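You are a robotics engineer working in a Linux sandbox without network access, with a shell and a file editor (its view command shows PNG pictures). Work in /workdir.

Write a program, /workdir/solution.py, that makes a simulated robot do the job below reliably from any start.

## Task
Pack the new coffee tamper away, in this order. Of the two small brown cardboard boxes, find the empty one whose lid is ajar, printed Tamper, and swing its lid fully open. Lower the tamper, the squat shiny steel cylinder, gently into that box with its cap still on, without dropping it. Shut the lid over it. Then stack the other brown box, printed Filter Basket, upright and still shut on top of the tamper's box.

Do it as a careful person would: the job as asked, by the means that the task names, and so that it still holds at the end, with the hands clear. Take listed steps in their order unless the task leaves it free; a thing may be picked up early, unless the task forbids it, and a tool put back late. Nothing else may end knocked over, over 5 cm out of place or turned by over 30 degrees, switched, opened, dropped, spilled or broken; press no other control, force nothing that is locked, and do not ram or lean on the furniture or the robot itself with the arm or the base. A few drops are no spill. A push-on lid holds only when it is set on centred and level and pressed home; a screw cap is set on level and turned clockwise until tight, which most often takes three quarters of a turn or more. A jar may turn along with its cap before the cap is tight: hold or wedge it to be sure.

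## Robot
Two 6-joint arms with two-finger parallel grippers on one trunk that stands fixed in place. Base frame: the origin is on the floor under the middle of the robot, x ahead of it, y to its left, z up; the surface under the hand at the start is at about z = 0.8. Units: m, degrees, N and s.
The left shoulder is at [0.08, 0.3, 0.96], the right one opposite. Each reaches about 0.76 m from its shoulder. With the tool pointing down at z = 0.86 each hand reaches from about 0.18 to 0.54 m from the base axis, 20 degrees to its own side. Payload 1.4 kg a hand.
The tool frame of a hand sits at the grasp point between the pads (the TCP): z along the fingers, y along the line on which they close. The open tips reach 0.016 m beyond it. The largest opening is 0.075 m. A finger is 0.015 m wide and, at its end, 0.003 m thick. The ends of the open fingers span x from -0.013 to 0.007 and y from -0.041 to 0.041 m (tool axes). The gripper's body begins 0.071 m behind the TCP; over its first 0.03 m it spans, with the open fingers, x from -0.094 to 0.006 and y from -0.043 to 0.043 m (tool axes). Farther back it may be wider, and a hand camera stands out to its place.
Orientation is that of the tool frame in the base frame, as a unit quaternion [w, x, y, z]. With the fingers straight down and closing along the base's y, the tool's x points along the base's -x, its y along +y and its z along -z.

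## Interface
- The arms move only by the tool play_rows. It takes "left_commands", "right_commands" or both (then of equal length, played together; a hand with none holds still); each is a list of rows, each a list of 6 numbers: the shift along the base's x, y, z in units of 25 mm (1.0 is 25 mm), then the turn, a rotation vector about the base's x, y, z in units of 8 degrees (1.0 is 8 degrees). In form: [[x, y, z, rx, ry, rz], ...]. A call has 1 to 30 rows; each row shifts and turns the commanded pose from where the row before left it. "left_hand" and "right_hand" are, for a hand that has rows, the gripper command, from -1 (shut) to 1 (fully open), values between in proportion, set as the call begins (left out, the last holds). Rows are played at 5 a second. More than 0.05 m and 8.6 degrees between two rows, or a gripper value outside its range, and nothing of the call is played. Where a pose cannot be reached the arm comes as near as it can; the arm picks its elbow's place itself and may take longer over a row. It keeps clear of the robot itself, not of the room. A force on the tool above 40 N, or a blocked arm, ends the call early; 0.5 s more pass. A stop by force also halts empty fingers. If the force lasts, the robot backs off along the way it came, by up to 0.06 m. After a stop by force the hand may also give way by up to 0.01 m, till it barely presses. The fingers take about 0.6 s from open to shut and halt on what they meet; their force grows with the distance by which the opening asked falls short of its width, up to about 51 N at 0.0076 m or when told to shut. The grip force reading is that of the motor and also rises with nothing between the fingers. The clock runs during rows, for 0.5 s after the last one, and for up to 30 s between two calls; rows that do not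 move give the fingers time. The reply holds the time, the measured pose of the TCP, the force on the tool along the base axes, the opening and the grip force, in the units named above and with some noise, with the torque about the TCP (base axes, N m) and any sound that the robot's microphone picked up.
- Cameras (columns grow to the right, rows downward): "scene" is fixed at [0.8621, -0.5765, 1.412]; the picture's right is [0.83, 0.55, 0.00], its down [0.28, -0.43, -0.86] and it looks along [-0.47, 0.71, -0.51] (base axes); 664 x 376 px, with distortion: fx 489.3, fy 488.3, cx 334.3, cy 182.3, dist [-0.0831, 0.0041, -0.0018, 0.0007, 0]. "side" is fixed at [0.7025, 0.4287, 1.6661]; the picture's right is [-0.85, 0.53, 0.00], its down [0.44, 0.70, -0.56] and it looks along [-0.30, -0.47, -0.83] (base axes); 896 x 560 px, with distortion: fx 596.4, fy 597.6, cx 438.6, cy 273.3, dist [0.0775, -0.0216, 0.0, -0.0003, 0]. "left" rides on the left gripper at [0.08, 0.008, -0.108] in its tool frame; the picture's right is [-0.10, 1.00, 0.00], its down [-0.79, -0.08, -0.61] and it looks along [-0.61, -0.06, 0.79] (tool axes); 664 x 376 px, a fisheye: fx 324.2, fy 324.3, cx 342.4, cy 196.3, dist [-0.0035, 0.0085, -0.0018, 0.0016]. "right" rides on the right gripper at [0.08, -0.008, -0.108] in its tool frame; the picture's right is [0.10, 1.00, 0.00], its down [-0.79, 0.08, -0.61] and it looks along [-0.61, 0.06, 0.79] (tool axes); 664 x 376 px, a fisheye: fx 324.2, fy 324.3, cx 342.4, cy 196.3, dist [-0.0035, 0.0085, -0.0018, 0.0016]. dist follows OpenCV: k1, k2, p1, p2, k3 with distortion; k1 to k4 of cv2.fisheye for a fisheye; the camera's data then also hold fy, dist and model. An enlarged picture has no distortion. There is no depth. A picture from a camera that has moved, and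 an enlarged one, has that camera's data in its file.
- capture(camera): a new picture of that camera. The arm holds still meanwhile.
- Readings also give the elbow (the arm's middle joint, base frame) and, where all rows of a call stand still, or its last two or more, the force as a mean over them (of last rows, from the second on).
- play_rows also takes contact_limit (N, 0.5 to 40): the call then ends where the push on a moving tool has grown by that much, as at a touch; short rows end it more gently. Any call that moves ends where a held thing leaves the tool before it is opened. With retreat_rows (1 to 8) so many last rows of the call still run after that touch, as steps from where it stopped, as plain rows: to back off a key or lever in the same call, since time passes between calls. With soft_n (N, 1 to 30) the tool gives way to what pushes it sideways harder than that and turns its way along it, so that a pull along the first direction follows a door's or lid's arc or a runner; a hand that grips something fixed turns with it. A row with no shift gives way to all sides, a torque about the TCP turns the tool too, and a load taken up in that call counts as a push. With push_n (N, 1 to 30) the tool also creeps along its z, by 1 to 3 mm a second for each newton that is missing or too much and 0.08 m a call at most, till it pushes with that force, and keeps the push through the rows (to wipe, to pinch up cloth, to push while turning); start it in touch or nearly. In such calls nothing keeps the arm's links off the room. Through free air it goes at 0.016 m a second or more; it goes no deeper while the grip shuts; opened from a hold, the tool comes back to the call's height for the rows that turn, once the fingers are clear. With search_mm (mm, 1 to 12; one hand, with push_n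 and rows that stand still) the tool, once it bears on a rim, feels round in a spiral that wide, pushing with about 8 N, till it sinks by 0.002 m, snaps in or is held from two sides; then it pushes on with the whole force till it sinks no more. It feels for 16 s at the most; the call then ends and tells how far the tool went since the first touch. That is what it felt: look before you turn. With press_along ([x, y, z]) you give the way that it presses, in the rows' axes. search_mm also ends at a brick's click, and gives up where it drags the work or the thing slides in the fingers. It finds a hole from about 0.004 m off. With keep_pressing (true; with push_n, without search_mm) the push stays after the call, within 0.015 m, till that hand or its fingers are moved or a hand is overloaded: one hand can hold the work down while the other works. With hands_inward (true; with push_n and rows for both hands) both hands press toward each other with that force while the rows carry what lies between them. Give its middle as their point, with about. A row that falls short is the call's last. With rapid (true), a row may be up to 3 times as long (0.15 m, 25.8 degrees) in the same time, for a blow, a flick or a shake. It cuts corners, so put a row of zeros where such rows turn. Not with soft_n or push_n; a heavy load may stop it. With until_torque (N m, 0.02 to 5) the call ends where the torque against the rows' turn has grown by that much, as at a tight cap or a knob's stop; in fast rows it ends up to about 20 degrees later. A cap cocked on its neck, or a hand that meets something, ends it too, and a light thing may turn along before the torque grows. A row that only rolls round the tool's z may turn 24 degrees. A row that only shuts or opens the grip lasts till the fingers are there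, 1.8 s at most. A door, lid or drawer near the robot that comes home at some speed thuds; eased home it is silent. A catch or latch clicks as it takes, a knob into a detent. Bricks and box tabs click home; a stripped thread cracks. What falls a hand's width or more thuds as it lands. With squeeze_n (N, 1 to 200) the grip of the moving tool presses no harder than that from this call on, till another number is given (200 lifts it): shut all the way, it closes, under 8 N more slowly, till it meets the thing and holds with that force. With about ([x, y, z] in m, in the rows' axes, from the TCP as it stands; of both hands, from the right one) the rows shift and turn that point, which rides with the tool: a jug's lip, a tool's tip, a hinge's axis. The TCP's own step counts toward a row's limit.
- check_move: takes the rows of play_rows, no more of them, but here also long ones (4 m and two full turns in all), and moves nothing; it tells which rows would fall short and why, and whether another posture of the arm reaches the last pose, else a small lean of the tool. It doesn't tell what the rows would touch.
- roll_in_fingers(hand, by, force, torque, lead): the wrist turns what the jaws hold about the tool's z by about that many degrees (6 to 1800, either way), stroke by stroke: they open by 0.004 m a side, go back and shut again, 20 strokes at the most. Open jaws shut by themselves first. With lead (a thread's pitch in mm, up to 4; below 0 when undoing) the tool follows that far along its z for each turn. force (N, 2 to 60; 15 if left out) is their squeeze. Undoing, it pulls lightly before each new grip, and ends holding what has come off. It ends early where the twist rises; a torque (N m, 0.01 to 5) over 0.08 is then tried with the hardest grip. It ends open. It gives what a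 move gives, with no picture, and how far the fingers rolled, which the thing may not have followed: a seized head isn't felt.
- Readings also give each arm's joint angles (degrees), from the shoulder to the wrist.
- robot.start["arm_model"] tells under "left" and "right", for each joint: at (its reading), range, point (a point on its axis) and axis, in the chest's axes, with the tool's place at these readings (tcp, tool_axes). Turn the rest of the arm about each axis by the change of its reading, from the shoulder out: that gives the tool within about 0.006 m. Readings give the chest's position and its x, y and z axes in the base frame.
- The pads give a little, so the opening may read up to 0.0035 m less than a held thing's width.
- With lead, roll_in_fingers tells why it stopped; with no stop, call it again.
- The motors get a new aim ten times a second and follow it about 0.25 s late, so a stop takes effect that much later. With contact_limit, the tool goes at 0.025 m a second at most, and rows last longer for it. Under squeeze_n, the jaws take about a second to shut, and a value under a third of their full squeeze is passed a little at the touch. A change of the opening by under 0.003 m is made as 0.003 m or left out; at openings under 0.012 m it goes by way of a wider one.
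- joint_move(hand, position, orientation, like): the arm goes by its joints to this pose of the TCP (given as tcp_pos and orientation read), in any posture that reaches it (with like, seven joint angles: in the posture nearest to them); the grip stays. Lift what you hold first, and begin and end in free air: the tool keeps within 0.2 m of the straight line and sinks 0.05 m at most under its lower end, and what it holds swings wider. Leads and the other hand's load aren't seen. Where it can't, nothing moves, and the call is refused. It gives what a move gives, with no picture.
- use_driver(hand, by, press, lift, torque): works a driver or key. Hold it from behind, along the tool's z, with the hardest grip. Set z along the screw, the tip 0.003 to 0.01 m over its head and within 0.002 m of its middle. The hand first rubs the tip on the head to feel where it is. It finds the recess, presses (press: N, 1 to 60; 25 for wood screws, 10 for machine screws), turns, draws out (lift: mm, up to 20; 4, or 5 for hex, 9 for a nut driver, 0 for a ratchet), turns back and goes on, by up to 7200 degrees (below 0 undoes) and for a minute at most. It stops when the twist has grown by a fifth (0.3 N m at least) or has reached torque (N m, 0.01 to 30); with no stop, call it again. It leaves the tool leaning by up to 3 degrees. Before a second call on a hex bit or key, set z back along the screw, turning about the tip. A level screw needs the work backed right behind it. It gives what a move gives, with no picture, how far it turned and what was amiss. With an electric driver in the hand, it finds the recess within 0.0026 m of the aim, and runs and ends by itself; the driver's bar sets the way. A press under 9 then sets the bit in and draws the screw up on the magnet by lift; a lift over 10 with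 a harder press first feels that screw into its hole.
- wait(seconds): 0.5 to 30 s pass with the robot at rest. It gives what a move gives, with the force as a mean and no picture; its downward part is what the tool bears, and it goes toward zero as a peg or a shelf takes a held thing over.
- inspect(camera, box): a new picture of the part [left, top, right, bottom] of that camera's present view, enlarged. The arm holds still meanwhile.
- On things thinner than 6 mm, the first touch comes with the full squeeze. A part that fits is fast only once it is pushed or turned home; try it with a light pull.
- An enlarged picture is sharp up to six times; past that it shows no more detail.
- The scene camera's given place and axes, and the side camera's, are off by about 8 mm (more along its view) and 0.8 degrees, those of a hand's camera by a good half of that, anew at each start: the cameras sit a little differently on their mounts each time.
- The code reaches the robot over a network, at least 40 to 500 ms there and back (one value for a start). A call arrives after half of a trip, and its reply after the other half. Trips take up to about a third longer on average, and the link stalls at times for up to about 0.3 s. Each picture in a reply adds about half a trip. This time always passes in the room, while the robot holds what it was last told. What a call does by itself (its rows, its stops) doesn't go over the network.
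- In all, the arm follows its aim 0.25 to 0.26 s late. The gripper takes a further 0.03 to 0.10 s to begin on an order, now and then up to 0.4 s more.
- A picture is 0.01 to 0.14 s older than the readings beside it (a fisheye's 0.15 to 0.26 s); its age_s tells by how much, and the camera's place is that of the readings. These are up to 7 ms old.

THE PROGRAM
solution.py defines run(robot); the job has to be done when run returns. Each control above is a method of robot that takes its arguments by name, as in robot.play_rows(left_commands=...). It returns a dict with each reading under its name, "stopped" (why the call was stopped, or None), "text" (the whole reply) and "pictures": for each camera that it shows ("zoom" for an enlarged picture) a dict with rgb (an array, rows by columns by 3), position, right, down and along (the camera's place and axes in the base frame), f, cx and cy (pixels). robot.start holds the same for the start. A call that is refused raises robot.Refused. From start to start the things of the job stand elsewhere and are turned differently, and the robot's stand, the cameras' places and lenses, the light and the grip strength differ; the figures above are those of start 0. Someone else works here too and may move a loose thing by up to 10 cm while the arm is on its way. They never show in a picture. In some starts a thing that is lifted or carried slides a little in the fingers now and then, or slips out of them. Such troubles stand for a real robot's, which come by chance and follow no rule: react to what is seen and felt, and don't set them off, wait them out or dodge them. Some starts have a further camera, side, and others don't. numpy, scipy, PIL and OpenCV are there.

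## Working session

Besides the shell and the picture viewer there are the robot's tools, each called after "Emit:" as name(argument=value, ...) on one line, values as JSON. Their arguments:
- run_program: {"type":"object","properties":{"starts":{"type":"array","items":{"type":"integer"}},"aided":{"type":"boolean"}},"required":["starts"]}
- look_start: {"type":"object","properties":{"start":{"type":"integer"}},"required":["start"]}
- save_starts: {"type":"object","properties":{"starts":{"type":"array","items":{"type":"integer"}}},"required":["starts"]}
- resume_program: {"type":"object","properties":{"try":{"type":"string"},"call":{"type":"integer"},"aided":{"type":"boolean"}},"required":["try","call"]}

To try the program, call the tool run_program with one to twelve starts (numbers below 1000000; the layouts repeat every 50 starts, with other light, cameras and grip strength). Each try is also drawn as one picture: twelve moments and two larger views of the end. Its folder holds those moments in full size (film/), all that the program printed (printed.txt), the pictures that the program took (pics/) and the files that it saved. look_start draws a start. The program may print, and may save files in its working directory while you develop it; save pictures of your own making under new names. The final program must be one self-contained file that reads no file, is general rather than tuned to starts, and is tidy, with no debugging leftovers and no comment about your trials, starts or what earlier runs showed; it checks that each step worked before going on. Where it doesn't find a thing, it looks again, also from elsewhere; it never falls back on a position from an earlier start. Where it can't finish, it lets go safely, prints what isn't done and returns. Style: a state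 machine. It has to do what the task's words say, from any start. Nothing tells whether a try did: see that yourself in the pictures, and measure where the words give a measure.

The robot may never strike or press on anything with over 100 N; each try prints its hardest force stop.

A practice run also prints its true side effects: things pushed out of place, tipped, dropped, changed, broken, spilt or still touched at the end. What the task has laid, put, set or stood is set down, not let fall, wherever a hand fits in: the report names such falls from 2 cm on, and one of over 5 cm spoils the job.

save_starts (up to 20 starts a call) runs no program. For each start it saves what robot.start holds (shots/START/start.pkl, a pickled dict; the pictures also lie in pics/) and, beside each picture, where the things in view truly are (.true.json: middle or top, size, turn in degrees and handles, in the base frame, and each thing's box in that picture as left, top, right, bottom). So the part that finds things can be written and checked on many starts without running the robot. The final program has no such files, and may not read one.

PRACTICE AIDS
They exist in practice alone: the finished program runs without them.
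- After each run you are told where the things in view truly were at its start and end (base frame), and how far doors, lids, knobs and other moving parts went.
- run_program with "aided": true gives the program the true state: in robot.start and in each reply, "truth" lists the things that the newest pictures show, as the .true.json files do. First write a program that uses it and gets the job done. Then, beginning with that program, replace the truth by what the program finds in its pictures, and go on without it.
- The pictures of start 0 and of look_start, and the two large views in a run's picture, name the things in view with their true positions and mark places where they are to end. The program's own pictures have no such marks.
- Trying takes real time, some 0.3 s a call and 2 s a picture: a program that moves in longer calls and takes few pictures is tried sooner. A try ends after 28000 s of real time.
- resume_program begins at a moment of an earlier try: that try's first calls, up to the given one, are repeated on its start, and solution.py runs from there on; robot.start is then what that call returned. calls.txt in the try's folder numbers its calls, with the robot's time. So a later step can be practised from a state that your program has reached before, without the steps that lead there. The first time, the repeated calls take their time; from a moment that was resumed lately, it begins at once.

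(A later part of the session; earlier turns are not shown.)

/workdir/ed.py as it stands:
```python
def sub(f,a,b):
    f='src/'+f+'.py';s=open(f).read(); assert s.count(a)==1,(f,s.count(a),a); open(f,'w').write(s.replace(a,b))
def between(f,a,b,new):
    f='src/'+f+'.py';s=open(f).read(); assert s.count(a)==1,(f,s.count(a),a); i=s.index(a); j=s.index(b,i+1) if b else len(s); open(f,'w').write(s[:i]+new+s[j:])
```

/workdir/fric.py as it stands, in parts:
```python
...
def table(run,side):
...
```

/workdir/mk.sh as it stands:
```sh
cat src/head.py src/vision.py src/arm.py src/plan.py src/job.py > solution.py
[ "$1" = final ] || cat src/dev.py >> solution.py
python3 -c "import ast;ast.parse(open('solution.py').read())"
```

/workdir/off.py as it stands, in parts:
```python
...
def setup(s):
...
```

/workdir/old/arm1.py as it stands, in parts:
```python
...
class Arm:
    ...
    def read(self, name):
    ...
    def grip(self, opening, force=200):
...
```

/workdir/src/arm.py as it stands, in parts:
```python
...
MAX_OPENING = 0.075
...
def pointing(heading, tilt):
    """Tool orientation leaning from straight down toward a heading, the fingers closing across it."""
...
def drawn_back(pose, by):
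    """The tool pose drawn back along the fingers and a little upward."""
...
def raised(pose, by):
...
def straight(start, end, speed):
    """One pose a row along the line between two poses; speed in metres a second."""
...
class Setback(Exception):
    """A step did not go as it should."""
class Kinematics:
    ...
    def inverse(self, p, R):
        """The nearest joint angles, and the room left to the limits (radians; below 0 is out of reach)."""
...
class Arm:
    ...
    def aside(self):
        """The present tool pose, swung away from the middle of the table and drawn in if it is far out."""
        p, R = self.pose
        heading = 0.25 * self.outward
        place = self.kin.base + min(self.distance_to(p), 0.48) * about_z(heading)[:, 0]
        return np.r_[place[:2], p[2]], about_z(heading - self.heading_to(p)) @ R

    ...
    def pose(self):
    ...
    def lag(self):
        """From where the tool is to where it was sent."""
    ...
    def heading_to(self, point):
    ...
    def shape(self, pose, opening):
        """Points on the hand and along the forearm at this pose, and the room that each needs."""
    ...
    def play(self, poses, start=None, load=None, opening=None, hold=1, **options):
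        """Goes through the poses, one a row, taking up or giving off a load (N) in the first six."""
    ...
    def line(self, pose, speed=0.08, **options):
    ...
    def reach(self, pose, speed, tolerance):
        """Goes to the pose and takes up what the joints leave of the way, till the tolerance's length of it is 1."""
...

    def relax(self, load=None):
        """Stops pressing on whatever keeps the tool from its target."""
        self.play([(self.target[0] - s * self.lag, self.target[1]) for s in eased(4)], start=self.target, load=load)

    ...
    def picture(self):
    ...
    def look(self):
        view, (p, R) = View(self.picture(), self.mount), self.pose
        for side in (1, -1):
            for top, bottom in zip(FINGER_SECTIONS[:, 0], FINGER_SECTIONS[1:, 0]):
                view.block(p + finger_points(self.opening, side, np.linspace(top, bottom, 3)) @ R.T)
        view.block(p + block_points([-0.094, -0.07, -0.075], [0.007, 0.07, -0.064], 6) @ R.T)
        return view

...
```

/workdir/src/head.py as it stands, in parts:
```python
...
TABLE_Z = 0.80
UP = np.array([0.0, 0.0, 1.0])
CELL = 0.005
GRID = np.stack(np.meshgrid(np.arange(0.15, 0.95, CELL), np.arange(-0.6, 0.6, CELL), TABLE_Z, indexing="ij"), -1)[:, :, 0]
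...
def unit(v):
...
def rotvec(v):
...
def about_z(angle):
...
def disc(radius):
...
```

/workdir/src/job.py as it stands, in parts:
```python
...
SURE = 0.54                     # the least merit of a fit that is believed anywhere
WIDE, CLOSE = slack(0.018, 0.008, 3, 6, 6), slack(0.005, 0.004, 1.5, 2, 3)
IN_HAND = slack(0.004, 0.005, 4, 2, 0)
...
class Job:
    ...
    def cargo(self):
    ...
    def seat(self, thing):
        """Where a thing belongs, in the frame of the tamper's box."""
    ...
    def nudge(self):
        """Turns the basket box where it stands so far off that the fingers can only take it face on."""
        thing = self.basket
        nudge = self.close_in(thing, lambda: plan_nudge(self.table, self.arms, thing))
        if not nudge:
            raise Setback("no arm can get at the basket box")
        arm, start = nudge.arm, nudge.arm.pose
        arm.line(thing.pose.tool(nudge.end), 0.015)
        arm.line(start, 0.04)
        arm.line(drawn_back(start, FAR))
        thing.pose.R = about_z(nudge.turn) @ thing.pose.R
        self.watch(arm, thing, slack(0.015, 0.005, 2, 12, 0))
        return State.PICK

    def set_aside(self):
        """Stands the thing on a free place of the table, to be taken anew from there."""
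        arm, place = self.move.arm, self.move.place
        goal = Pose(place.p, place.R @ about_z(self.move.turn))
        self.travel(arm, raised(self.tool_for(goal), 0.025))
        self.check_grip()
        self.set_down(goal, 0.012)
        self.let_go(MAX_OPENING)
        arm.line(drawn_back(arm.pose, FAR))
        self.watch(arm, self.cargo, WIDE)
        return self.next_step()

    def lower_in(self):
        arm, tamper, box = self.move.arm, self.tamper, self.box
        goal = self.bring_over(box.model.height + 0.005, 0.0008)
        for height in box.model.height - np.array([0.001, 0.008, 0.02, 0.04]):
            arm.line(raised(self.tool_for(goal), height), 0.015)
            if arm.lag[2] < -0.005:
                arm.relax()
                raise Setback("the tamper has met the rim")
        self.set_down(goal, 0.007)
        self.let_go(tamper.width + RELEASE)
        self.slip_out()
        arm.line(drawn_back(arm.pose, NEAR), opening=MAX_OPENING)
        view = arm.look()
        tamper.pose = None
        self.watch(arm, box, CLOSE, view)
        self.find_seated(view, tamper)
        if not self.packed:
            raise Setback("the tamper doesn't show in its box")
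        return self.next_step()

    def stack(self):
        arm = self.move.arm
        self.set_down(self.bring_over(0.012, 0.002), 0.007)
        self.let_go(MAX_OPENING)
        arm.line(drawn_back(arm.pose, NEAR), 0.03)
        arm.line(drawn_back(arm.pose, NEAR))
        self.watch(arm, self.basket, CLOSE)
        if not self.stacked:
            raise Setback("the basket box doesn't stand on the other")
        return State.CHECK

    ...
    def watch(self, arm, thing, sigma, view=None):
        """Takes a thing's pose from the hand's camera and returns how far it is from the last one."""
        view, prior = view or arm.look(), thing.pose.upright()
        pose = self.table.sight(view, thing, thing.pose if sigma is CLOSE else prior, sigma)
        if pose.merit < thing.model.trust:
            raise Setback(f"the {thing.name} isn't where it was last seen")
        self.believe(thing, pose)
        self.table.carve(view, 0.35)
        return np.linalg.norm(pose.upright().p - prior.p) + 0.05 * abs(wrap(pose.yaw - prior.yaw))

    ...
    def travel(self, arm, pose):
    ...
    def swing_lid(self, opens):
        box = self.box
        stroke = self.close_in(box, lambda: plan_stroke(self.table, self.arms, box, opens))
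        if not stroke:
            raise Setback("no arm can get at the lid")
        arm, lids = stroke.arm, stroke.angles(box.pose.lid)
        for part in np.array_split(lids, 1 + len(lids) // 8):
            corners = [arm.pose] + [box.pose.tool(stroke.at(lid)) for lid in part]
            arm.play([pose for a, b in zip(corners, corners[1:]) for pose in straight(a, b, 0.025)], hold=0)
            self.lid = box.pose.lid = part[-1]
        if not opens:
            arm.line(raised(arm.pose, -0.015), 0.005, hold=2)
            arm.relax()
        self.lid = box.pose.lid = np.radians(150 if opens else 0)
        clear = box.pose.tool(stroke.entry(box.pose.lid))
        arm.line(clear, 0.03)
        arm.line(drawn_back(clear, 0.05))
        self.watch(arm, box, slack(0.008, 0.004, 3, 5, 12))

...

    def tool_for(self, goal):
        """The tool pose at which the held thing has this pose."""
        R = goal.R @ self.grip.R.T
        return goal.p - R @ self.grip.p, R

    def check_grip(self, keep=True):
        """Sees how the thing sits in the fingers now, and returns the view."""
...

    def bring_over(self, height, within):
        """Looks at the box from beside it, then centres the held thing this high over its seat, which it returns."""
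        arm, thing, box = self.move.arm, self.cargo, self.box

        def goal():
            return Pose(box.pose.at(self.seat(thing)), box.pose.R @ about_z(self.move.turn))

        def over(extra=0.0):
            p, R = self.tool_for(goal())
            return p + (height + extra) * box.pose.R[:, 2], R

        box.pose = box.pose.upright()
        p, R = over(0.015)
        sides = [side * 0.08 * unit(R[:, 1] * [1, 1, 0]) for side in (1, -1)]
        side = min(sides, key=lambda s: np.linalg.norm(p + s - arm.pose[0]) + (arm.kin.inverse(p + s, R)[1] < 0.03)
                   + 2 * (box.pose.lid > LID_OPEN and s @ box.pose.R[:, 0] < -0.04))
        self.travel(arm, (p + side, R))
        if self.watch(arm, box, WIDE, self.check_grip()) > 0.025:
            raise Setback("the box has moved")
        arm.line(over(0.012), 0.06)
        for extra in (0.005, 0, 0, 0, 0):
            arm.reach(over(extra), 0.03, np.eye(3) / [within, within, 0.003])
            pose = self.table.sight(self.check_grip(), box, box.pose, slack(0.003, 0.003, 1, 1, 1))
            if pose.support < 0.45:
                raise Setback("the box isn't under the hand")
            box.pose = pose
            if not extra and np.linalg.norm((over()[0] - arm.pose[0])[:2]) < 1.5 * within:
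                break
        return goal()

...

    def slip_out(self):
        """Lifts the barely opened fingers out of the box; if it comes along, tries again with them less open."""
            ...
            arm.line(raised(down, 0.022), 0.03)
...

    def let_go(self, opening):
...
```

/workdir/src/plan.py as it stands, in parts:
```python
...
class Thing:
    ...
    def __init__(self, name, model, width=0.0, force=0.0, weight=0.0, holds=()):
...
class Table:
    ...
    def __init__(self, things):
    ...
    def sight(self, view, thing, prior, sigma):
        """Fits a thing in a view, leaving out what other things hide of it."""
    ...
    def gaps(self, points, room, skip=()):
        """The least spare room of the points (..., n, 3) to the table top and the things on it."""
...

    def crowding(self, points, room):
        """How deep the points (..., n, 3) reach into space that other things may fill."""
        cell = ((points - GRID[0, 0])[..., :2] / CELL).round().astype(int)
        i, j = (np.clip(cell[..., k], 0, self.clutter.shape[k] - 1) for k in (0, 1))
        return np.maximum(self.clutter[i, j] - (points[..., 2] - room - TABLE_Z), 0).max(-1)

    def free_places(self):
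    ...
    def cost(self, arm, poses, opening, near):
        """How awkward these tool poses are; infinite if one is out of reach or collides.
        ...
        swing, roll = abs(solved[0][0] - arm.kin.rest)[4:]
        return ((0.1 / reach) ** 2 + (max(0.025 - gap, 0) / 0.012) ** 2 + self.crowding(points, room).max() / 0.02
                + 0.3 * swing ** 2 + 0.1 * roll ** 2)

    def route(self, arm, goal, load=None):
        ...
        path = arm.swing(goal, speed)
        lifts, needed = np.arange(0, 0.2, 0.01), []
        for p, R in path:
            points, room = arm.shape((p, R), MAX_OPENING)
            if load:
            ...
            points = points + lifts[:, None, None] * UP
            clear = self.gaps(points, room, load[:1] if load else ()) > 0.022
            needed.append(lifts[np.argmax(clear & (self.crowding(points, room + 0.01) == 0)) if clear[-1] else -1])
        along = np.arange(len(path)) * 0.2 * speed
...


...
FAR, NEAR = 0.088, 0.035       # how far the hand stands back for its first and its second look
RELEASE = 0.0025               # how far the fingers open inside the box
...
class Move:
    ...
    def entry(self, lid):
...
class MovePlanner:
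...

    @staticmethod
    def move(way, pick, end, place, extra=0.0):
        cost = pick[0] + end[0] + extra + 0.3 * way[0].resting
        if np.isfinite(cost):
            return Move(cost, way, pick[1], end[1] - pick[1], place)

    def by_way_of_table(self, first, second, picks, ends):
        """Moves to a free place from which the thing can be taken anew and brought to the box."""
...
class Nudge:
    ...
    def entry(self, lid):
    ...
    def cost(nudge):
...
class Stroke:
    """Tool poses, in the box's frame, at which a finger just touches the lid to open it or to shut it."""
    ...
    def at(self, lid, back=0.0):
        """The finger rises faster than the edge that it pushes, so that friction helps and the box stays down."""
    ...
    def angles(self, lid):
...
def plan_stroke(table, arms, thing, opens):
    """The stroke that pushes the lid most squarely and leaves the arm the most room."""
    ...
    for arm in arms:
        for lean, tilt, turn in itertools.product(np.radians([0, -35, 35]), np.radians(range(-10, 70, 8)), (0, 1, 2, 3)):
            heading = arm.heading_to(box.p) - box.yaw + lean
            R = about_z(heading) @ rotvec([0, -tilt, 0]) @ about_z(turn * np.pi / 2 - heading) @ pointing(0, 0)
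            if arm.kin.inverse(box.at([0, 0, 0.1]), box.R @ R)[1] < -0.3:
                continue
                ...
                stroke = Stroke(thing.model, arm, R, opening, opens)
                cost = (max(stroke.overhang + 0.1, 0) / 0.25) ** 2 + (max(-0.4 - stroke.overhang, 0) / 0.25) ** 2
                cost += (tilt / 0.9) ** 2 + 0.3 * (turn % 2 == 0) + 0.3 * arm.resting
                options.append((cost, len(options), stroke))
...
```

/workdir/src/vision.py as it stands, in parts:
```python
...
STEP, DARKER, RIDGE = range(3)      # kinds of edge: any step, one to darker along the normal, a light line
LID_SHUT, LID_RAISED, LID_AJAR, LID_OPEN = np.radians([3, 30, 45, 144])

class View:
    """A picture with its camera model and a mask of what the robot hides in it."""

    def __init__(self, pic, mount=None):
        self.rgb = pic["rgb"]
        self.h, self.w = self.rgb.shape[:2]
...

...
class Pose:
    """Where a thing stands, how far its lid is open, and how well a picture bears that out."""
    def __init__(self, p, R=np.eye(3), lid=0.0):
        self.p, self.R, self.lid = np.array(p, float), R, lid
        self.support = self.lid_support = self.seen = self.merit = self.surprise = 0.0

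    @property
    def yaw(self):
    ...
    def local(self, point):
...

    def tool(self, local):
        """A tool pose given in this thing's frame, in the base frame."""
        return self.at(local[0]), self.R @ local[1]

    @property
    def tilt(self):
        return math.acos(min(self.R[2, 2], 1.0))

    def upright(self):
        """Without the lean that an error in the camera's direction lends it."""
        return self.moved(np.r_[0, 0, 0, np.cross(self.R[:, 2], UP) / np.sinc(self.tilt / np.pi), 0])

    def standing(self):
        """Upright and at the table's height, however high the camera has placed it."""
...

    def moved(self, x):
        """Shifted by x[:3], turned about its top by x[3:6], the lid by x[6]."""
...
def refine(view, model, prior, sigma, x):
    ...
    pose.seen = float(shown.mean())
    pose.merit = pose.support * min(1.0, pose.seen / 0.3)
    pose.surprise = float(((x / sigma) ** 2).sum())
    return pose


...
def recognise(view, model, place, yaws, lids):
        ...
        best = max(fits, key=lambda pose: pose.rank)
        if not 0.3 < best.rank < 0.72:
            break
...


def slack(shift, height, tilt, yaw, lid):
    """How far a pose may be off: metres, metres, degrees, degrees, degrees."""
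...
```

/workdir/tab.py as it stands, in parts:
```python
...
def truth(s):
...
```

```bash
cd /workdir && python3 show.py 19.13 168 204 -v | cut -c1-150 | tail -34
```

```text
 f62 #174 fit BOX [520.6 -169.3 810.] yaw 17.1 tilt [-0.3 0.6] lid 156.6 m0.78 s0.78 l0.61 v0.94 ERR [3.3 4.4 10.] y1.1 l6.6 
 #175 t291 r n3 [406 -201 937] lag [2. 0.9 2.7] F [-2.8 -1.6 -0.4] op 0.0 0.0 | B[517 -173 834]/0 L150.0 [790 237 832]/0 
 #176 t292 r n3 [408 -201 941] lag [-1.2 -0.2 -1.4] F [3.2 0.7 -0.4] op 0.0 0.1 | B[517 -173 834]/0 L150.0 [790 237 832]/0 
 #177 t294 r n3 [409 -0.201 941] lag [-0.5 -0.1 -0.6] F [1.5 -0.1 1.0] op 0.0 0.1 | B[517 -173 834]/0 L150.0 [790 237 832]/0 
 #178 t295 r n3 [406 -201 939] lag [1. 0.3 1.] F [-0.2 -0.5 0.1] op 0.0 0.0 | B[517 -173 834]/0 L150.0 [790 237 832]/0 
 #179 t296 r n3 [405 -201 0.94] lag [1.1 0. 0.3] F [3.3 0.1 -0.7] op 0.0 0.1 | B[517 -173 834]/0 L150.0 [790 237 832]/0 
 #180 t297 r n3 [406 -201 940] lag [0.3 0.3 -0.1] F [-0.8 -1.0 -1.3] op 0.0 0.1 | B[517 -173 834]/0 L150.0 [790 237 832]/0 
 f63 #181 fit BOX [520.9 -169.5 810.9] yaw 17.0 tilt [-0.4 0.5] lid 156.6 m0.78 s0.78 l0.63 v0.95 ERR [3.5 4. 10.9] y1.0 l6.6 
 #182 t300 r n9 [423 -196 900] lag [-3. -1.4 -1.8] F [-0.4 0.4 1.8] op 0.0 0.0 | B[517 -173 834]/0 L150.0 [790 237 832]/0 
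 #183 t302 r n3 [418 -196 896] lag [2.3 -0.1 2.5] F [-1.6 0.1 0.0] op 0.0 0.0 | B[517 -173 834]/0 L150.0 [790 237 832]/0 
 #184 t303 r n3 [418 -198 898] lag [0.4 0.5 -0.3] F [1.1 1.1 -2.0] op 0.0 0.1 | B[517 -173 834]/0 L150.0 [790 237 832]/0 
 f64 #185 fit BOX [519. -171.4 811.] yaw 17.0 tilt [-0.2 0.3] lid 156.5 m0.74 s0.74 l0.50 v0.91 ERR [1.8 1.8 11.] y1.0 l6.5 
 #186 t306 r n9 [440 -194 924] lag [-1.1 0.6 -1.4] F [-2.9 -0.9 -0.7] op 0.0 0.1 | B[517 -173 834]/0 L129.3 [790 237 832]/0 
 #187 t308 r n8 [464 -186 941] lag [-0.8 0. 0.1] F [-3.9 -1.4 -1.1] op 0.0 0.0 | B[517 -173 834]/0 L103.5 [790 237 832]/0 
 #188 t310 r n8 [488 -178 945] lag [1.1 -0.2 0.2] F [-7.9 -1.2 -2.2] op 0.0 0.1 | B[517 -173 834]/0 L78.7 [790 237 832]/0 
 #189 t312 r n7 [511 -171 937] lag [-1.8 -0.8 0.1] F [-5.2 -1.9 -1.1] op 0.0 0.0 | B[517 -173 834]/0 L54.4 [790 237 832]/0 
 #190 t314 r n7 [523 -167 921] lag [2.3 0.3 0.2] F [-6.3 -1.9 0.0] op 0.0 0.1 | B[517 -173 834]/0 L35.2 [790 237 832]/0 
 #191 t316 r n8 [536 -164 904] lag [-2.5 -0.7 -2.6] F [0.4 1.3 2.1] op 0.0 0.1 | B[517 -173 834]/0 L13.7 [790 237 832]/0 
 #192 t321 r n20 [0.537 -0.164 890] lag [-0.1 -0.4 -1.3] F [0.0 -0.5 1.6] op 0.0 0.0 | B[517 -173 834]/0 L0.3 [790 237 832]/0 !! ['heard: thud'] 
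 #193 t323 r n7 [536 -0.164 890] lag [0.5 0. -0.1] F [-3.2 -1.2 -0.2] op 0.0 0.0 | B[517 -173 834]/0 L0.0 [790 237 832]/0 
 #194 t325 r n6 [533 -165 902] lag [0.6 0.6 5.] F [-0.5 0.1 -2.5] op 0.0 0.1 | B[517 -173 834]/0 L-0.0 [790 237 832]/0 
 #195 t327 r n7 [517 -170 962] lag [-1. 0.4 0.8] F [-1.5 0.6 -1.7] op 0.0 0.1 | B[517 -173 834]/0 L-0.0 [790 237 832]/0 
 f65 #196 fit BOX [524.1 -172.8 805.4] yaw 16.9 tilt [-2.9 0.8] lid 3.4 m0.74 s0.74 l0.64 v1.00 ERR [4. 1.1 5.3] y0.9 l3.4 
SHUT_LID: the lid is not shut 
== RECOVER #196 
 #197 t330 r n7 [517 -170 962] lag [-0.1 0.4 0.2] F [0.1 0.7 0.6] op 0.0 0.0 | B[517 -173 834]/0 L-0.0 [790 237 832]/0 
 #198 t332 r n7 [517 -170 962] lag [-0.2 0.4 0.2] F [-0.2 0.6 -0.1] op 0.0 0.1 | B[517 -173 834]/0 L-0.0 [790 237 832]/0 
 #199 t334 r n9 [499 -175 1.0187] lag [-0.5 0.2 0.2] F [1.0 0.7 -1.4] op 0.0 0.0 | B[517 -173 834]/0 L-0.0 [790 237 832]/0 
 #200 t338 r n19 [269 -319 996] lag [-0.2 -1.2 -6.4] F [2.6 0.7 2.6] op 0.0 0.1 | B[517 -173 834]/0 L-0.0 [790 237 832]/0 
== SURVEY #200 
 f66 #202 rec BOX [524.3 -174.3 795.6] yaw 16.2 tilt [-0.6 0.] lid -1.4 m0.65 s0.74 l0.69 v1.00 ERR [6.7 -1.3 -4.4] y0.2 l-1.4 
 f67 #203 rec BSK [799.8 237.1 798.6] yaw 14.1 tilt [-0.5 -0.1] lid 0.0 m0.90 s0.90 l0.50 v1.00 ERR [9.3 -0. -1.4] y0.1 l0.0 
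== PICK #204 
 plan ('left' 69 (0.05 -0.021 4.0) 0 'cost 9.2' None 'turn' 270) 
```

```bash
cd /workdir && cat > t_cl.py <<'E'
import sys
exec(open('off.py').read())
ims=[]
for s,cams in ((45,('scene','side')),(45,('scene',)),(13,('scene',))):
    CAMS=cams
    st,arms,tb,box,tm,bb,vs=setup(s)
    im=cv2.applyColorMap((tb.clutter/0.12*255).astype(np.uint8),cv2.COLORMAP_JET)
    im[(tb.clutter==0)&~tb.empty[0]]=(90,90,90)
    im=cv2.resize(im,None,fx=2,fy=2,interpolation=cv2.INTER_NEAREST)
    for n,t in truth(s).items():
        if 'centre' in t and t.get('size'):
            c=((np.array(t['centre'])-GRID[0,0])[[1,0]]/CELL*2).astype(int); cv2.circle(im,tuple(map(int,c)),int(min(t['size'][:2])/CELL),(255,255,255),1)
    ims.append(im[::-1,::-1])
cv2.imwrite('v/a.png',np.hstack(ims))
E
python3 t_cl.py
```

```text
(no output)
```

View /workdir/v/a.png

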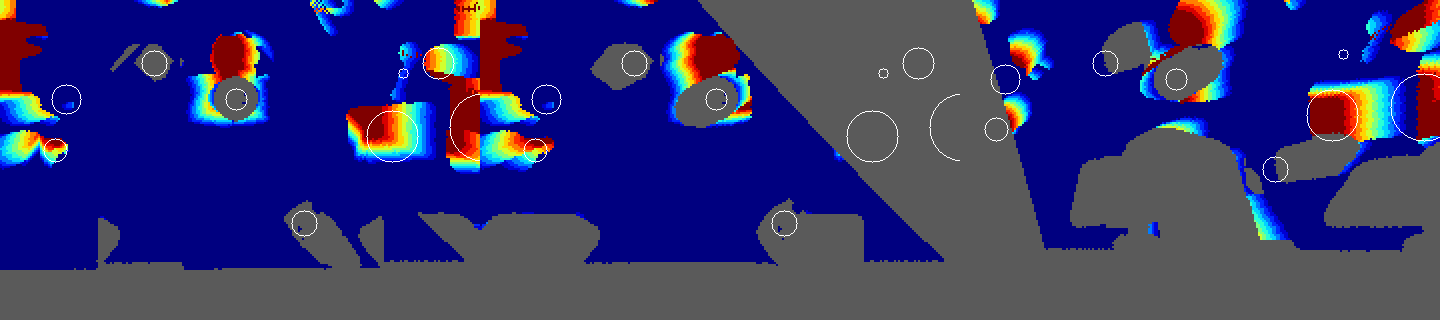

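```bash
cd /workdir && python3 - <<'E'
from ed import *
# ---- vision
sub('vision','''    def __init__(self, pic, mount=None):
        self.rgb = pic["rgb"]''','''    def __init__(self, pic, mount=None, hand=None):
        self.rgb, self.hand = pic["rgb"], hand''')
sub('vision','LID_SHUT, LID_RAISED, LID_AJAR, LID_OPEN = np.radians([3, 30, 45, 144])','LID_SHUT, LID_RAISED, LID_AJAR, LID_OPEN = np.radians([5, 30, 45, 144])')
sub('vision','''        self.support = self.lid_support = self.seen = self.merit = self.surprise = 0.0
''','''        self.support = self.lid_support = self.seen = self.merit = self.surprise = 0.0
        self.hand = None        # where the tool was, if a hand's camera saw it
''')
between('vision','    def tool(self, local):','    def standing(self):','''    def tool(self, local):
        """A tool pose given in this thing's frame, in the base frame.
        A lean that stems from the hand's being askew turns the tool, but not its way there."""
        return (self if self.hand is None else self.upright()).at(local[0]), self.R @ local[1]

    def upright(self):
        """Without the lean that an error in the camera's direction lends it."""
        turn = rotvec(np.cross(self.R[:, 2], UP) / np.sinc(math.acos(min(self.R[2, 2], 1.0)) / np.pi))
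        pivot = self.at([0, 0, 0.06]) if self.hand is None else self.hand
        return Pose(pivot + turn @ (self.p - pivot), turn @ self.R, self.lid)

''')
sub('vision','''    pose.merit = pose.support * min(1.0, pose.seen / 0.3)
''','''    pose.merit = pose.support * min(1.0, pose.seen / 0.3) * min(1.0, pose.lid_support / 0.42)
    pose.hand = view.hand
''')
sub('vision','        if not 0.3 < best.rank < 0.72:','        if best.rank > 0.72 or max(pose.support for pose in fits) < 0.45:')
# ---- arm
sub('arm','''        view, (p, R) = View(self.picture(), self.mount), self.pose
''','''        p, R = self.pose
        view = View(self.picture(), self.mount, p)
''')
sub('arm','''    def relax(self, load=None):''','''    def touch_down(self, most):
        """Sinks in short steps, by this much at the most, and tells whether something bears the tool."""
        for _ in range(round(most / 0.0025)):
            z = self.pose[0][2]
            self.play(straight(self.target, raised(self.target, -0.0025), 0.006), start=self.target, hold=2)
            if z - self.pose[0][2] < 0.001 and self.lag[2] < -0.0045:
                return True
        return False

    def relax(self, load=None):''')
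# ---- plan
sub('plan','''    def crowding(self, points, room):
        """How deep the points (..., n, 3) reach into space that other things may fill."""
        cell = ((points - GRID[0, 0])[..., :2] / CELL).round().astype(int)
        i, j = (np.clip(cell[..., k], 0, self.clutter.shape[k] - 1) for k in (0, 1))
        return np.maximum(self.clutter[i, j] - (points[..., 2] - room - TABLE_Z), 0).max(-1)
''','''    @staticmethod
    def crowding(heights, points, room):
        """How deep the points (..., n, 3) reach under these heights over GRID."""
        cell = ((points - GRID[0, 0])[..., :2] / CELL).round().astype(int)
        i, j = (np.clip(cell[..., k], 0, heights.shape[k] - 1) for k in (0, 1))
        return np.maximum(heights[i, j] - (points[..., 2] - room - TABLE_Z), 0).max(-1)
''')
sub('plan','''        return ((0.1 / reach) ** 2 + (max(0.025 - gap, 0) / 0.012) ** 2 + self.crowding(points, room).max() / 0.02
                + 0.3 * swing ** 2 + 0.1 * roll ** 2)''','''        return ((0.1 / reach) ** 2 + (max(0.025 - gap, 0) / 0.012) ** 2 + 0.3 * swing ** 2 + 0.1 * roll ** 2
                + self.crowding(self.clutter, points, room).max() / 0.02)''')
sub('plan','''        lifts, needed = np.arange(0, 0.2, 0.01), []
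''','''        lifts, needed = np.arange(0, 0.2, 0.01), []
        heights = cv2.dilate(self.clutter, disc(7)) + 0.025
''')
sub('plan','''            clear = self.gaps(points, room, load[:1] if load else ()) > 0.022
            needed.append(lifts[np.argmax(clear & (self.crowding(points, room + 0.01) == 0)) if clear[-1] else -1])''',
'''            clear = (self.gaps(points, room, load[:1] if load else ()) > 0.026) & (self.crowding(heights, points, room) == 0)
            needed.append(lifts[np.argmax(clear) if clear[-1] else -1])''')
sub('plan','''        for lean, tilt, turn in itertools.product(np.radians([0, -35, 35]), np.radians(range(-10, 70, 8)), (0, 1, 2, 3)):
            heading = arm.heading_to(box.p) - box.yaw + lean
            R = about_z(heading) @ rotvec([0, -tilt, 0]) @ about_z(turn * np.pi / 2 - heading) @ pointing(0, 0)
''','''        for lean, tilt, cant, turn in itertools.product(np.radians([0, -35, 35]), np.radians(range(-10, 70, 8)),
                                                        (0, 0.25 if opens else -0.25), (0, 1, 2, 3)):
            heading = arm.heading_to(box.p) - box.yaw + lean
            R = about_z(heading) @ rotvec([0, -tilt, 0]) @ about_z(turn * np.pi / 2 - heading) @ pointing(0, 0)
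            R = rotvec([0, cant, 0]) @ R
''')
sub('plan','''                cost = (max(stroke.overhang + 0.1, 0) / 0.25) ** 2 + (max(-0.4 - stroke.overhang, 0) / 0.25) ** 2
                cost += (tilt / 0.9) ** 2 + 0.3 * (turn % 2 == 0) + 0.3 * arm.resting''','''                cost = (max(stroke.overhang + 0.17, 0) / (0.15 if opens else 0.3)) ** 2
                cost += (max(-0.4 - stroke.overhang, 0) / 0.25) ** 2 + (tilt / 0.9) ** 2
                cost += abs(cant) + 0.3 * (turn % 2 == 0) + 0.3 * arm.resting''')
# ---- job
sub('job','WIDE, CLOSE = slack(0.018, 0.008, 3, 6, 6)','WIDE, CLOSE = slack(0.018, 0.011, 3, 6, 6)')
sub('job','''        thing.pose.R = about_z(nudge.turn) @ thing.pose.R
''','''        thing.pose = thing.pose.moved(np.r_[0, 0, 0, nudge.turn * UP, 0])
''')
sub('job','''        goal = Pose(place.p, place.R @ about_z(self.move.turn))
        self.travel(arm, raised(self.tool_for(goal), 0.025))
        self.check_grip()
        self.set_down(goal, 0.012)
''','''        self.travel(arm, self.over(place, 0.03))
        self.check_grip()
        self.set_down(self.over(place, 0.0), 0.018)
''')
between('job','    def lower_in(self):','        self.let_go(tamper.width + RELEASE)','''    def lower_in(self):
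        arm, tamper, box = self.move.arm, self.tamper, self.box
        rim = box.model.height
        self.bring_over(rim + 0.02)
        for height in rim + np.array([0.012, 0.007, 0.007, 0.007, 0.007]):
            arm.reach(self.over(box.pose, height), 0.03, np.eye(3) / [0.0008, 0.0008, 0.003])
            box.pose = self.table.sight(self.check_grip(), box, box.pose, slack(0.003, 0.003, 1, 1, 1))
            if box.pose.merit < 0.45:
                raise Setback("the box isn't under the hand")
            if height < rim + 0.01 and np.linalg.norm((self.over(box.pose, height)[0] - arm.pose[0])[:2]) < 0.0012:
                break
        for depth in (0.0, 0.007, 0.018, 0.04):
            arm.line(self.over(box.pose, rim - depth), 0.015)
            if arm.lag[2] < -0.0055 or np.linalg.norm(arm.lag[:2]) > 0.005:
                arm.relax()
                raise Setback("the tamper has met the rim")
        self.set_down(self.over(box.pose, self.seat(tamper)[2]), 0.007)
''')
sub('job','''        arm = self.move.arm
        self.set_down(self.bring_over(0.012, 0.002), 0.007)
''','''        arm, top = self.move.arm, self.seat(self.basket)[2]
        self.bring_over(top + 0.022)
        self.check_grip()
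        arm.reach(self.over(self.box.pose, top + 0.012), 0.03, np.eye(3) / [0.002, 0.002, 0.003])
        self.set_down(self.over(self.box.pose, top), 0.007)
''')
sub('job','''        return np.linalg.norm(pose.upright().p - prior.p) + 0.05''','''        return np.linalg.norm((pose.upright().p - prior.p)[:2]) + 0.05''')
sub('job','''            arm.line(raised(arm.pose, -0.015), 0.005, hold=2)
''','''            arm.touch_down(0.028)
''')
sub('job','''    def tool_for(self, goal):
        """The tool pose at which the held thing has this pose."""
        R = goal.R @ self.grip.R.T
        return goal.p - R @ self.grip.p, R
''','''    def over(self, place, height):
        """The tool pose at which the held thing is this high over a place, turned as planned."""
        R = about_z(self.move.turn) @ self.grip.R.T
        return place.tool((height * UP - R @ self.grip.p, R))
''')
between('job','    def bring_over(self, height, within):','    def slip_out(self):','''    def bring_over(self, height):
        """Looks at the box from beside it, then brings the held thing over it, this high above its foot."""
        arm, box = self.move.arm, self.box
        p, R = self.over(box.pose.upright(), height + 0.005)
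        sides = [side * 0.08 * unit(R[:, 1] * [1, 1, 0]) for side in (1, -1)]
        side = min(sides, key=lambda s: np.linalg.norm(p + s - arm.pose[0]) + (arm.kin.inverse(p + s, R)[1] < 0.03)
                   + 2 * (box.pose.lid > LID_OPEN and s @ box.pose.R[:, 0] < -0.04))
        self.travel(arm, (p + side, R))
        if self.watch(arm, box, WIDE, self.check_grip()) > 0.03:
            raise Setback("the box has moved")
        arm.line(self.over(box.pose, height), 0.06)

    def set_down(self, pose, doubt):
        """Lowers the tool to within doubt of the pose, then on till the held thing stands."""
        self.move.arm.line(raised(pose, doubt), 0.025)
        if not self.move.arm.touch_down(2 * doubt + 0.008):
            raise Setback(f"nothing bears the {self.cargo.name}")

''')
E
grep -n "\.tilt\|tool_for" src/*.py; sh mk.sh; cat t_plan.py
```

```text
exec(open('off.py').read())
def dm(m,th):
    if not m:return 'NONE'
    g=m.entry(0);R=g[1];tilt=np.degrees(np.arcsin(-R[2,0]));tip=g[0]+R@TIP
    return '%s%3.0f h%2.0f c%4.1f%s'%(m.arm.side[0],tilt,tip[2]*1000,m.cost,' @%d'%(np.degrees(m.heading+m.turn)%360).round() if not m.place else ' >(%.2f,%.2f)'%tuple(m.place.p[:2]))
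def ds(k):
    if not k:return 'NONE'
    return '%s t%2.0f o%3.0f %s'%(k.arm.side[0],np.degrees(np.arccos(-k.R[2,2])),np.degrees(k.overhang),'open' if k.opening else 'shut')
for s in range(int(sys.argv[1]),int(sys.argv[2])):
    st,arms,tb,box,tm,bb,vs=setup(s);t0=time.time();out=[]
    out.append(ds(plan_stroke(tb,arms,box,True)));box.pose.lid=np.radians(150)
    def mv(th):
        r=[]
        for i in range(3):
            m=MovePlanner(tb,arms,th,box).plan();r.append(dm(m,th))
            if not m or not m.place:break
            th.pose=Pose(m.place.p,m.place.R@about_z(m.turn))
        return ', '.join(r)
    out.append(mv(tm));tm.pose=None
    out.append(ds(plan_stroke(tb,arms,box,False)));box.pose.lid=0
    out.append(mv(bb))
    print(s,' | '.join(out),'%.0fs'%(time.time()-t0),flush=True)
```

```bash
cd /workdir && cat > t_st.py <<'E'
exec(open('off.py').read())
def ds(k):
    if not k:return 'NONE'
    return '%s t%2.0f o%3.0f %s'%(k.arm.side[0],np.degrees(np.arccos(-k.R[2,2])),np.degrees(k.overhang),'O' if k.opening else 'S')
res=[]
for s in range(int(sys.argv[1]),int(sys.argv[2])):
    st,arms,tb,box,tm,bb,vs=setup(s);t0=time.time();out=[]
    out.append(ds(plan_stroke(tb,arms,box,True)));box.pose.lid=np.radians(150);tm.pose=None
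    out.append(ds(plan_stroke(tb,arms,box,False)))
    res.append('%2d %s %.0fs'%(s,' | '.join(out),time.time()-t0))
for i in range(0,len(res),3):print('   '.join(res[i:i+3]))
E
(python3 t_st.py 0 25 > v/o1.txt &) ; python3 t_st.py 25 50 > v/o2.txt; sleep 5; cat v/o1.txt v/o2.txt
```

```text
 0 l t30 o-20 O | l t30 o -8 O 0s    1 r t41 o-11 S | r t52 o  1 O 0s    2 l t53 o -0 O | l t38 o-11 S 0s
 3 l t38 o -5 O | r t14 o-14 O 0s    4 r t14 o-10 O | r t22 o -6 O 0s    5 r t33 o-13 O | r t14 o -8 O 0s
 6 l t30 o-10 S | r t14 o -7 O 0s    7 r t14 o-11 O | r t14 o -4 O 0s    8 l t62 o-10 O | r t22 o -6 S 0s
 9 r t22 o -9 O | r t22 o-12 O 0s   10 r t22 o-17 O | r t22 o -4 O 0s   11 l t62 o  3 O | r t22 o -6 S 0s
12 r t22 o-13 O | r t22 o -8 O 0s   13 l t62 o  3 O | r t22 o-21 O 0s   14 r t14 o -8 O | r t14 o -7 O 0s
15 l t30 o-16 O | r t14 o-14 O 0s   16 l t57 o-18 O | r t30 o -8 S 0s   17 r t30 o -6 O | r t14 o-10 O 0s
18 r t30 o -7 O | r t22 o-15 O 0s   19 r t45 o  5 O | r t30 o-13 S 0s   20 l t33 o-13 S | r t14 o -8 O 0s
21 r t36 o-10 S | r t46 o-28 S 0s   22 r t30 o-13 S | r t44 o  6 O 0s   23 r t22 o-22 O | l t38 o-11 O 0s
24 r t22 o-19 O | l t38 o -6 O 0s
25 r t22 o-11 O | l t30 o -5 S 0s   26 r t42 o-17 O | r t31 o-24 O 0s   27 r t30 o -5 O | r t22 o -7 O 0s
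28 r t28 o-12 S | r t46 o-22 S 0s   29 r t22 o-21 O | l t45 o -4 O 0s   30 r t30 o -6 O | r t22 o -7 O 0s
31 r t22 o -7 O | r t14 o-10 O 0s   32 l t39 o-13 S | r t14 o -9 O 0s   33 r t38 o -7 O | r t30 o-18 O 0s
34 r t22 o-22 O | r t34 o -6 S 0s   35 r t38 o-22 O | l t22 o-19 O 0s   36 l t39 o-11 O | r t22 o-20 O 0s
37 r t38 o-16 O | r t38 o -2 O 0s   38 r t22 o -7 O | r t14 o-10 O 0s   39 l t40 o-15 S | r t22 o-11 O 0s
40 r t26 o  1 O | r t22 o-19 O 0s   41 r t22 o-14 O | r t22 o -8 O 0s   42 r t14 o -8 O | r t14 o -7 O 0s
43 r t30 o-13 O | r t30 o -2 O 0s   44 l t38 o-15 O | r t14 o-14 O 0s   45 r t22 o -8 O | r t14 o -9 O 0s
46 r t22 o-12 O | r t22 o  1 O 0s   47 r t22 o-22 O | r t54 o-32 S 0s   48 l t38 o-11 S | r t22 o-18 O 0s
49 r t38 o-14 O | l t30 o-12 S 0s
```

```bash
cd /workdir && cat > t_st2.py <<'E'
exec(open('off.py').read())
for s in map(int,sys.argv[1:]):
    st,arms,table,thing,tm,bb,vs=setup(s);opens=True
    box=thing.pose.standing();res=[]
    for arm in arms:
        for lean,tilt,cant,turn in itertools.product(np.radians([0,-20,20,-35,35,-50,50]),np.radians(range(-10,78,8)),(0,0.25,0.5),(0,1,2,3)):
            heading=arm.heading_to(box.p)-box.yaw+lean
            R=rotvec([0,cant,0])@about_z(heading)@rotvec([0,-tilt,0])@about_z(turn*np.pi/2-heading)@pointing(0,0)
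            if arm.kin.inverse(box.at([0,0,.1]),box.R@R)[1]<-.3: continue
            for opening in (0.0,MAX_OPENING)[:1+turn%2]:
                k=Stroke(thing.model,arm,R,opening,opens)
                if not -0.45<k.overhang<0.0: continue
                lids=k.angles(box.lid)
                m=[(l,[k.at(l)]) for l in np.linspace(lids[0],lids[-1],7)]+[(l,[drawn_back(k.entry(l),by) for by in(0,.02,FAR)]) for l in(lids[0],lids[-1])]
                c=[table.cost(arm,[box.tool(p) for p in ps],opening,[(thing,Pose(box.p,box.R,l))]) for l,ps in m]
                res.append((np.isinf(c).sum(),max([x for x in c if np.isfinite(x)],default=99),arm.side,round(np.degrees(lean)),round(np.degrees(tilt)),cant,turn,opening,round(np.degrees(k.overhang)),np.round(c,1).tolist()))
    print(s,box.p.round(3),round(np.degrees(box.yaw)))
    for r in sorted(res)[:5]:print('  ',*r[2:])
E
python3 t_st2.py 11 13 19 2 40
```

```text
11 [ 0.555 -0.153  0.8  ] 11
   left -35 70 0.25 3 0.075 -11 [0.3, 0.2, 0.2, 0.2, 0.2, 0.2, 0.1, 0.3, 0.2]
   right 35 62 0.5 3 0.075 -4 [0.5, 0.5, 0.5, 0.5, 0.5, 0.5, 0.5, 0.5, 0.5]
   right -50 70 0.5 1 0.075 -2 [0.5, 0.5, 0.5, 0.5, 0.5, 0.4, 0.4, 0.5, 0.5]
   right 35 70 0.5 3 0.075 -1 [0.6, 0.6, 0.6, 0.6, 0.6, 0.6, 0.6, 0.6, 0.6]
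   right 50 70 0.5 3 0.075 -7 [0.7, 0.7, 0.6, 0.6, 0.6, 0.6, 0.6, 0.7, 0.6]
13 [ 0.527 -0.188  0.8  ] 7
   left -35 70 0.25 3 0.075 -11 [0.3, 0.3, 0.2, 0.2, 0.2, 0.2, 0.2, 0.3, 0.2]
   right -50 70 0.5 1 0.075 -2 [0.5, 0.5, 0.4, 0.4, 0.4, 0.4, 0.4, 0.5, 0.5]
   right 35 62 0.5 3 0.075 -4 [0.5, 0.5, 0.5, 0.5, 0.5, 0.5, 0.5, 0.5, 0.5]
   right 35 54 0.5 3 0.0 -8 [0.4, 0.4, 0.4, 0.4, 0.4, 0.4, 0.4, 0.5, 0.4]
   right -50 62 0.5 1 0.075 -5 [0.4, 0.4, 0.4, 0.4, 0.4, 0.3, 0.3, 0.5, 0.5]
19 [ 0.6   -0.146  0.8  ] 5
   right 35 62 0.5 3 0.075 -6 [0.7, 0.7, 0.7, 0.7, 0.7, 0.7, 0.7, 0.7, 0.7]
   right 50 54 0.25 3 0.075 0 [0.6, 0.6, 0.6, 0.6, 0.6, 0.5, 0.5, 0.8, 0.5]
   right 35 70 0.5 3 0.0 -3 [1.2, 1.2, 1.1, 1.1, 1.0, 1.0, 1.0, 1.2, 1.0]
   right 50 70 0.5 3 0.075 -10 [1.1, 1.0, 1.0, 1.0, 0.9, 0.9, 0.9, 1.2, 0.9]
   right 35 70 0.5 3 0.075 -3 [1.5, 1.4, 1.4, 1.3, 1.2, 1.2, 1.1, 1.5, 1.2]
2 [0.591 0.022 0.8  ] 17
   left -35 54 0.25 3 0.075 0 [0.2, 0.2, 0.2, 0.2, 0.2, 0.2, 0.1, 0.3, 0.1]
   left -35 70 0.5 3 0.075 -8 [0.3, 0.3, 0.3, 0.3, 0.2, 0.2, 0.2, 0.3, 0.2]
   left -50 62 0 3 0.075 -4 [0.3, 0.3, 0.3, 0.3, 0.3, 0.2, 0.2, 0.3, 0.2]
   left -50 54 0 3 0.075 -3 [0.3, 0.3, 0.3, 0.2, 0.2, 0.2, 0.2, 0.3, 0.2]
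   left -35 62 0.5 3 0.075 -10 [0.3, 0.3, 0.3, 0.3, 0.2, 0.2, 0.2, 0.3, 0.2]
40 [ 0.46 -0.19  0.8 ] -11
   right 20 38 0.5 1 0.075 0 [0.2, 0.2, 0.2, 0.2, 0.2, 0.2, 0.1, 0.4, 0.2]
   right 50 46 0.25 1 0.075 0 [0.3, 0.3, 0.3, 0.3, 0.3, 0.3, 0.3, 0.4, 0.3]
   right 35 46 0.5 1 0.075 -2 [0.3, 0.3, 0.3, 0.3, 0.2, 0.2, 0.2, 0.4, 0.3]
   right 50 38 0.25 1 0.075 -4 [0.3, 0.3, 0.3, 0.3, 0.3, 0.2, 0.2, 0.5, 0.4]
   left -50 70 0.25 3 0.075 -14 [0.5, 0.4, 0.4, 0.4, 0.4, 0.4, 0.3, 0.6, 0.4]
```

```bash
cd /workdir && python3 - <<'E'
from ed import *
sub('plan','''        for lean, tilt, cant, turn in itertools.product(np.radians([0, -35, 35]), np.radians(range(-10, 70, 8)),
                                                        (0, 0.25 if opens else -0.25), (0, 1, 2, 3)):''','''        for lean, tilt, cant, turn in itertools.product(np.radians([0, -35, 35, -50, 50]), np.radians(range(-10, 71, 8)),
                                                        (0, 0.25, 0.5) if opens else (0, -0.25), (0, 1, 2, 3)):''')
sub('plan','''+ (tilt / 0.9) ** 2
                cost += abs(cant) + 0.3''','''+ (tilt / 1.1) ** 2
                cost += abs(cant) + 0.3 * abs(lean) + 0.3''')
E
sh mk.sh; (python3 t_st.py 0 25 > v/o1.txt &) ; python3 t_st.py 25 50 > v/o2.txt; sleep 5; cat v/o1.txt v/o2.txt | sed 's/ [0-9]s//g'
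```

```text
 0 l t30 o -6 O | l t30 o -8 O    1 r t38 o-12 S | r t52 o  1 O    2 l t54 o -3 O | l t38 o-11 S
 3 l t46 o -6 O | r t14 o-14 O    4 r t22 o-18 O | r t22 o -6 O    5 r t33 o-13 O | r t22 o-11 O
 6 l t30 o-10 S | r t14 o -7 O    7 r t30 o -7 O | r t22 o -5 O    8 l t62 o-10 O | r t22 o -6 S
 9 r t22 o -9 O | r t22 o -2 O   10 r t30 o-10 O | r t22 o -4 O   11 l t70 o-11 O | r t22 o -6 S
12 r t22 o-13 O | r t22 o -8 O   13 r t36 o -8 S | r t22 o-21 O   14 r t22 o-11 O | r t14 o -7 O
15 l t34 o-16 O | r t14 o-14 O   16 l t57 o-18 O | r t30 o -8 S   17 l t62 o-13 O | r t22 o-15 O
18 l t62 o-10 O | r t22 o-15 O   19 r t45 o -6 O | r t30 o-13 S   20 l t38 o-10 S | r t22 o-12 O
21 r t38 o-10 S | r t46 o-28 S   22 r t30 o-13 S | r t44 o  6 O   23 r t22 o-22 O | l t38 o-11 O
24 r t22 o-19 O | l t38 o -6 O
25 r t22 o-11 O | l t30 o -5 S   26 r t38 o-10 O | r t31 o-24 O   27 r t30 o-11 O | r t22 o -7 O
28 r t30 o-13 S | r t46 o-22 S   29 r t22 o-21 O | l t45 o -4 O   30 r t30 o-12 O | r t22 o -7 O
31 r t23 o-10 O | r t22 o -4 O   32 l t46 o -8 S | r t14 o -9 O   33 r t38 o -7 O | r t30 o-18 O
34 r t22 o-22 O | r t34 o -6 S   35 r t35 o-19 O | l t22 o-19 O   36 l t39 o-11 O | r t22 o-20 O
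37 r t39 o-12 O | r t38 o -2 O   38 r t23 o -9 O | r t22 o -4 O   39 l t46 o-11 S | r t22 o-11 O
40 r t44 o -9 S | r t22 o-19 O   41 r t28 o-17 O | r t22 o -8 O   42 r t22 o-12 O | r t14 o -7 O
43 r t30 o-13 O | r t30 o -2 O   44 l t32 o-11 O | r t14 o-14 O   45 r t22 o -8 O | r t22 o -3 O
46 r t22 o-12 O | r t30 o -5 O   47 r t22 o-22 O | r t54 o-32 S   48 l t43 o-19 O | r t22 o-18 O
49 r t39 o -9 O | l t30 o-12 S
```

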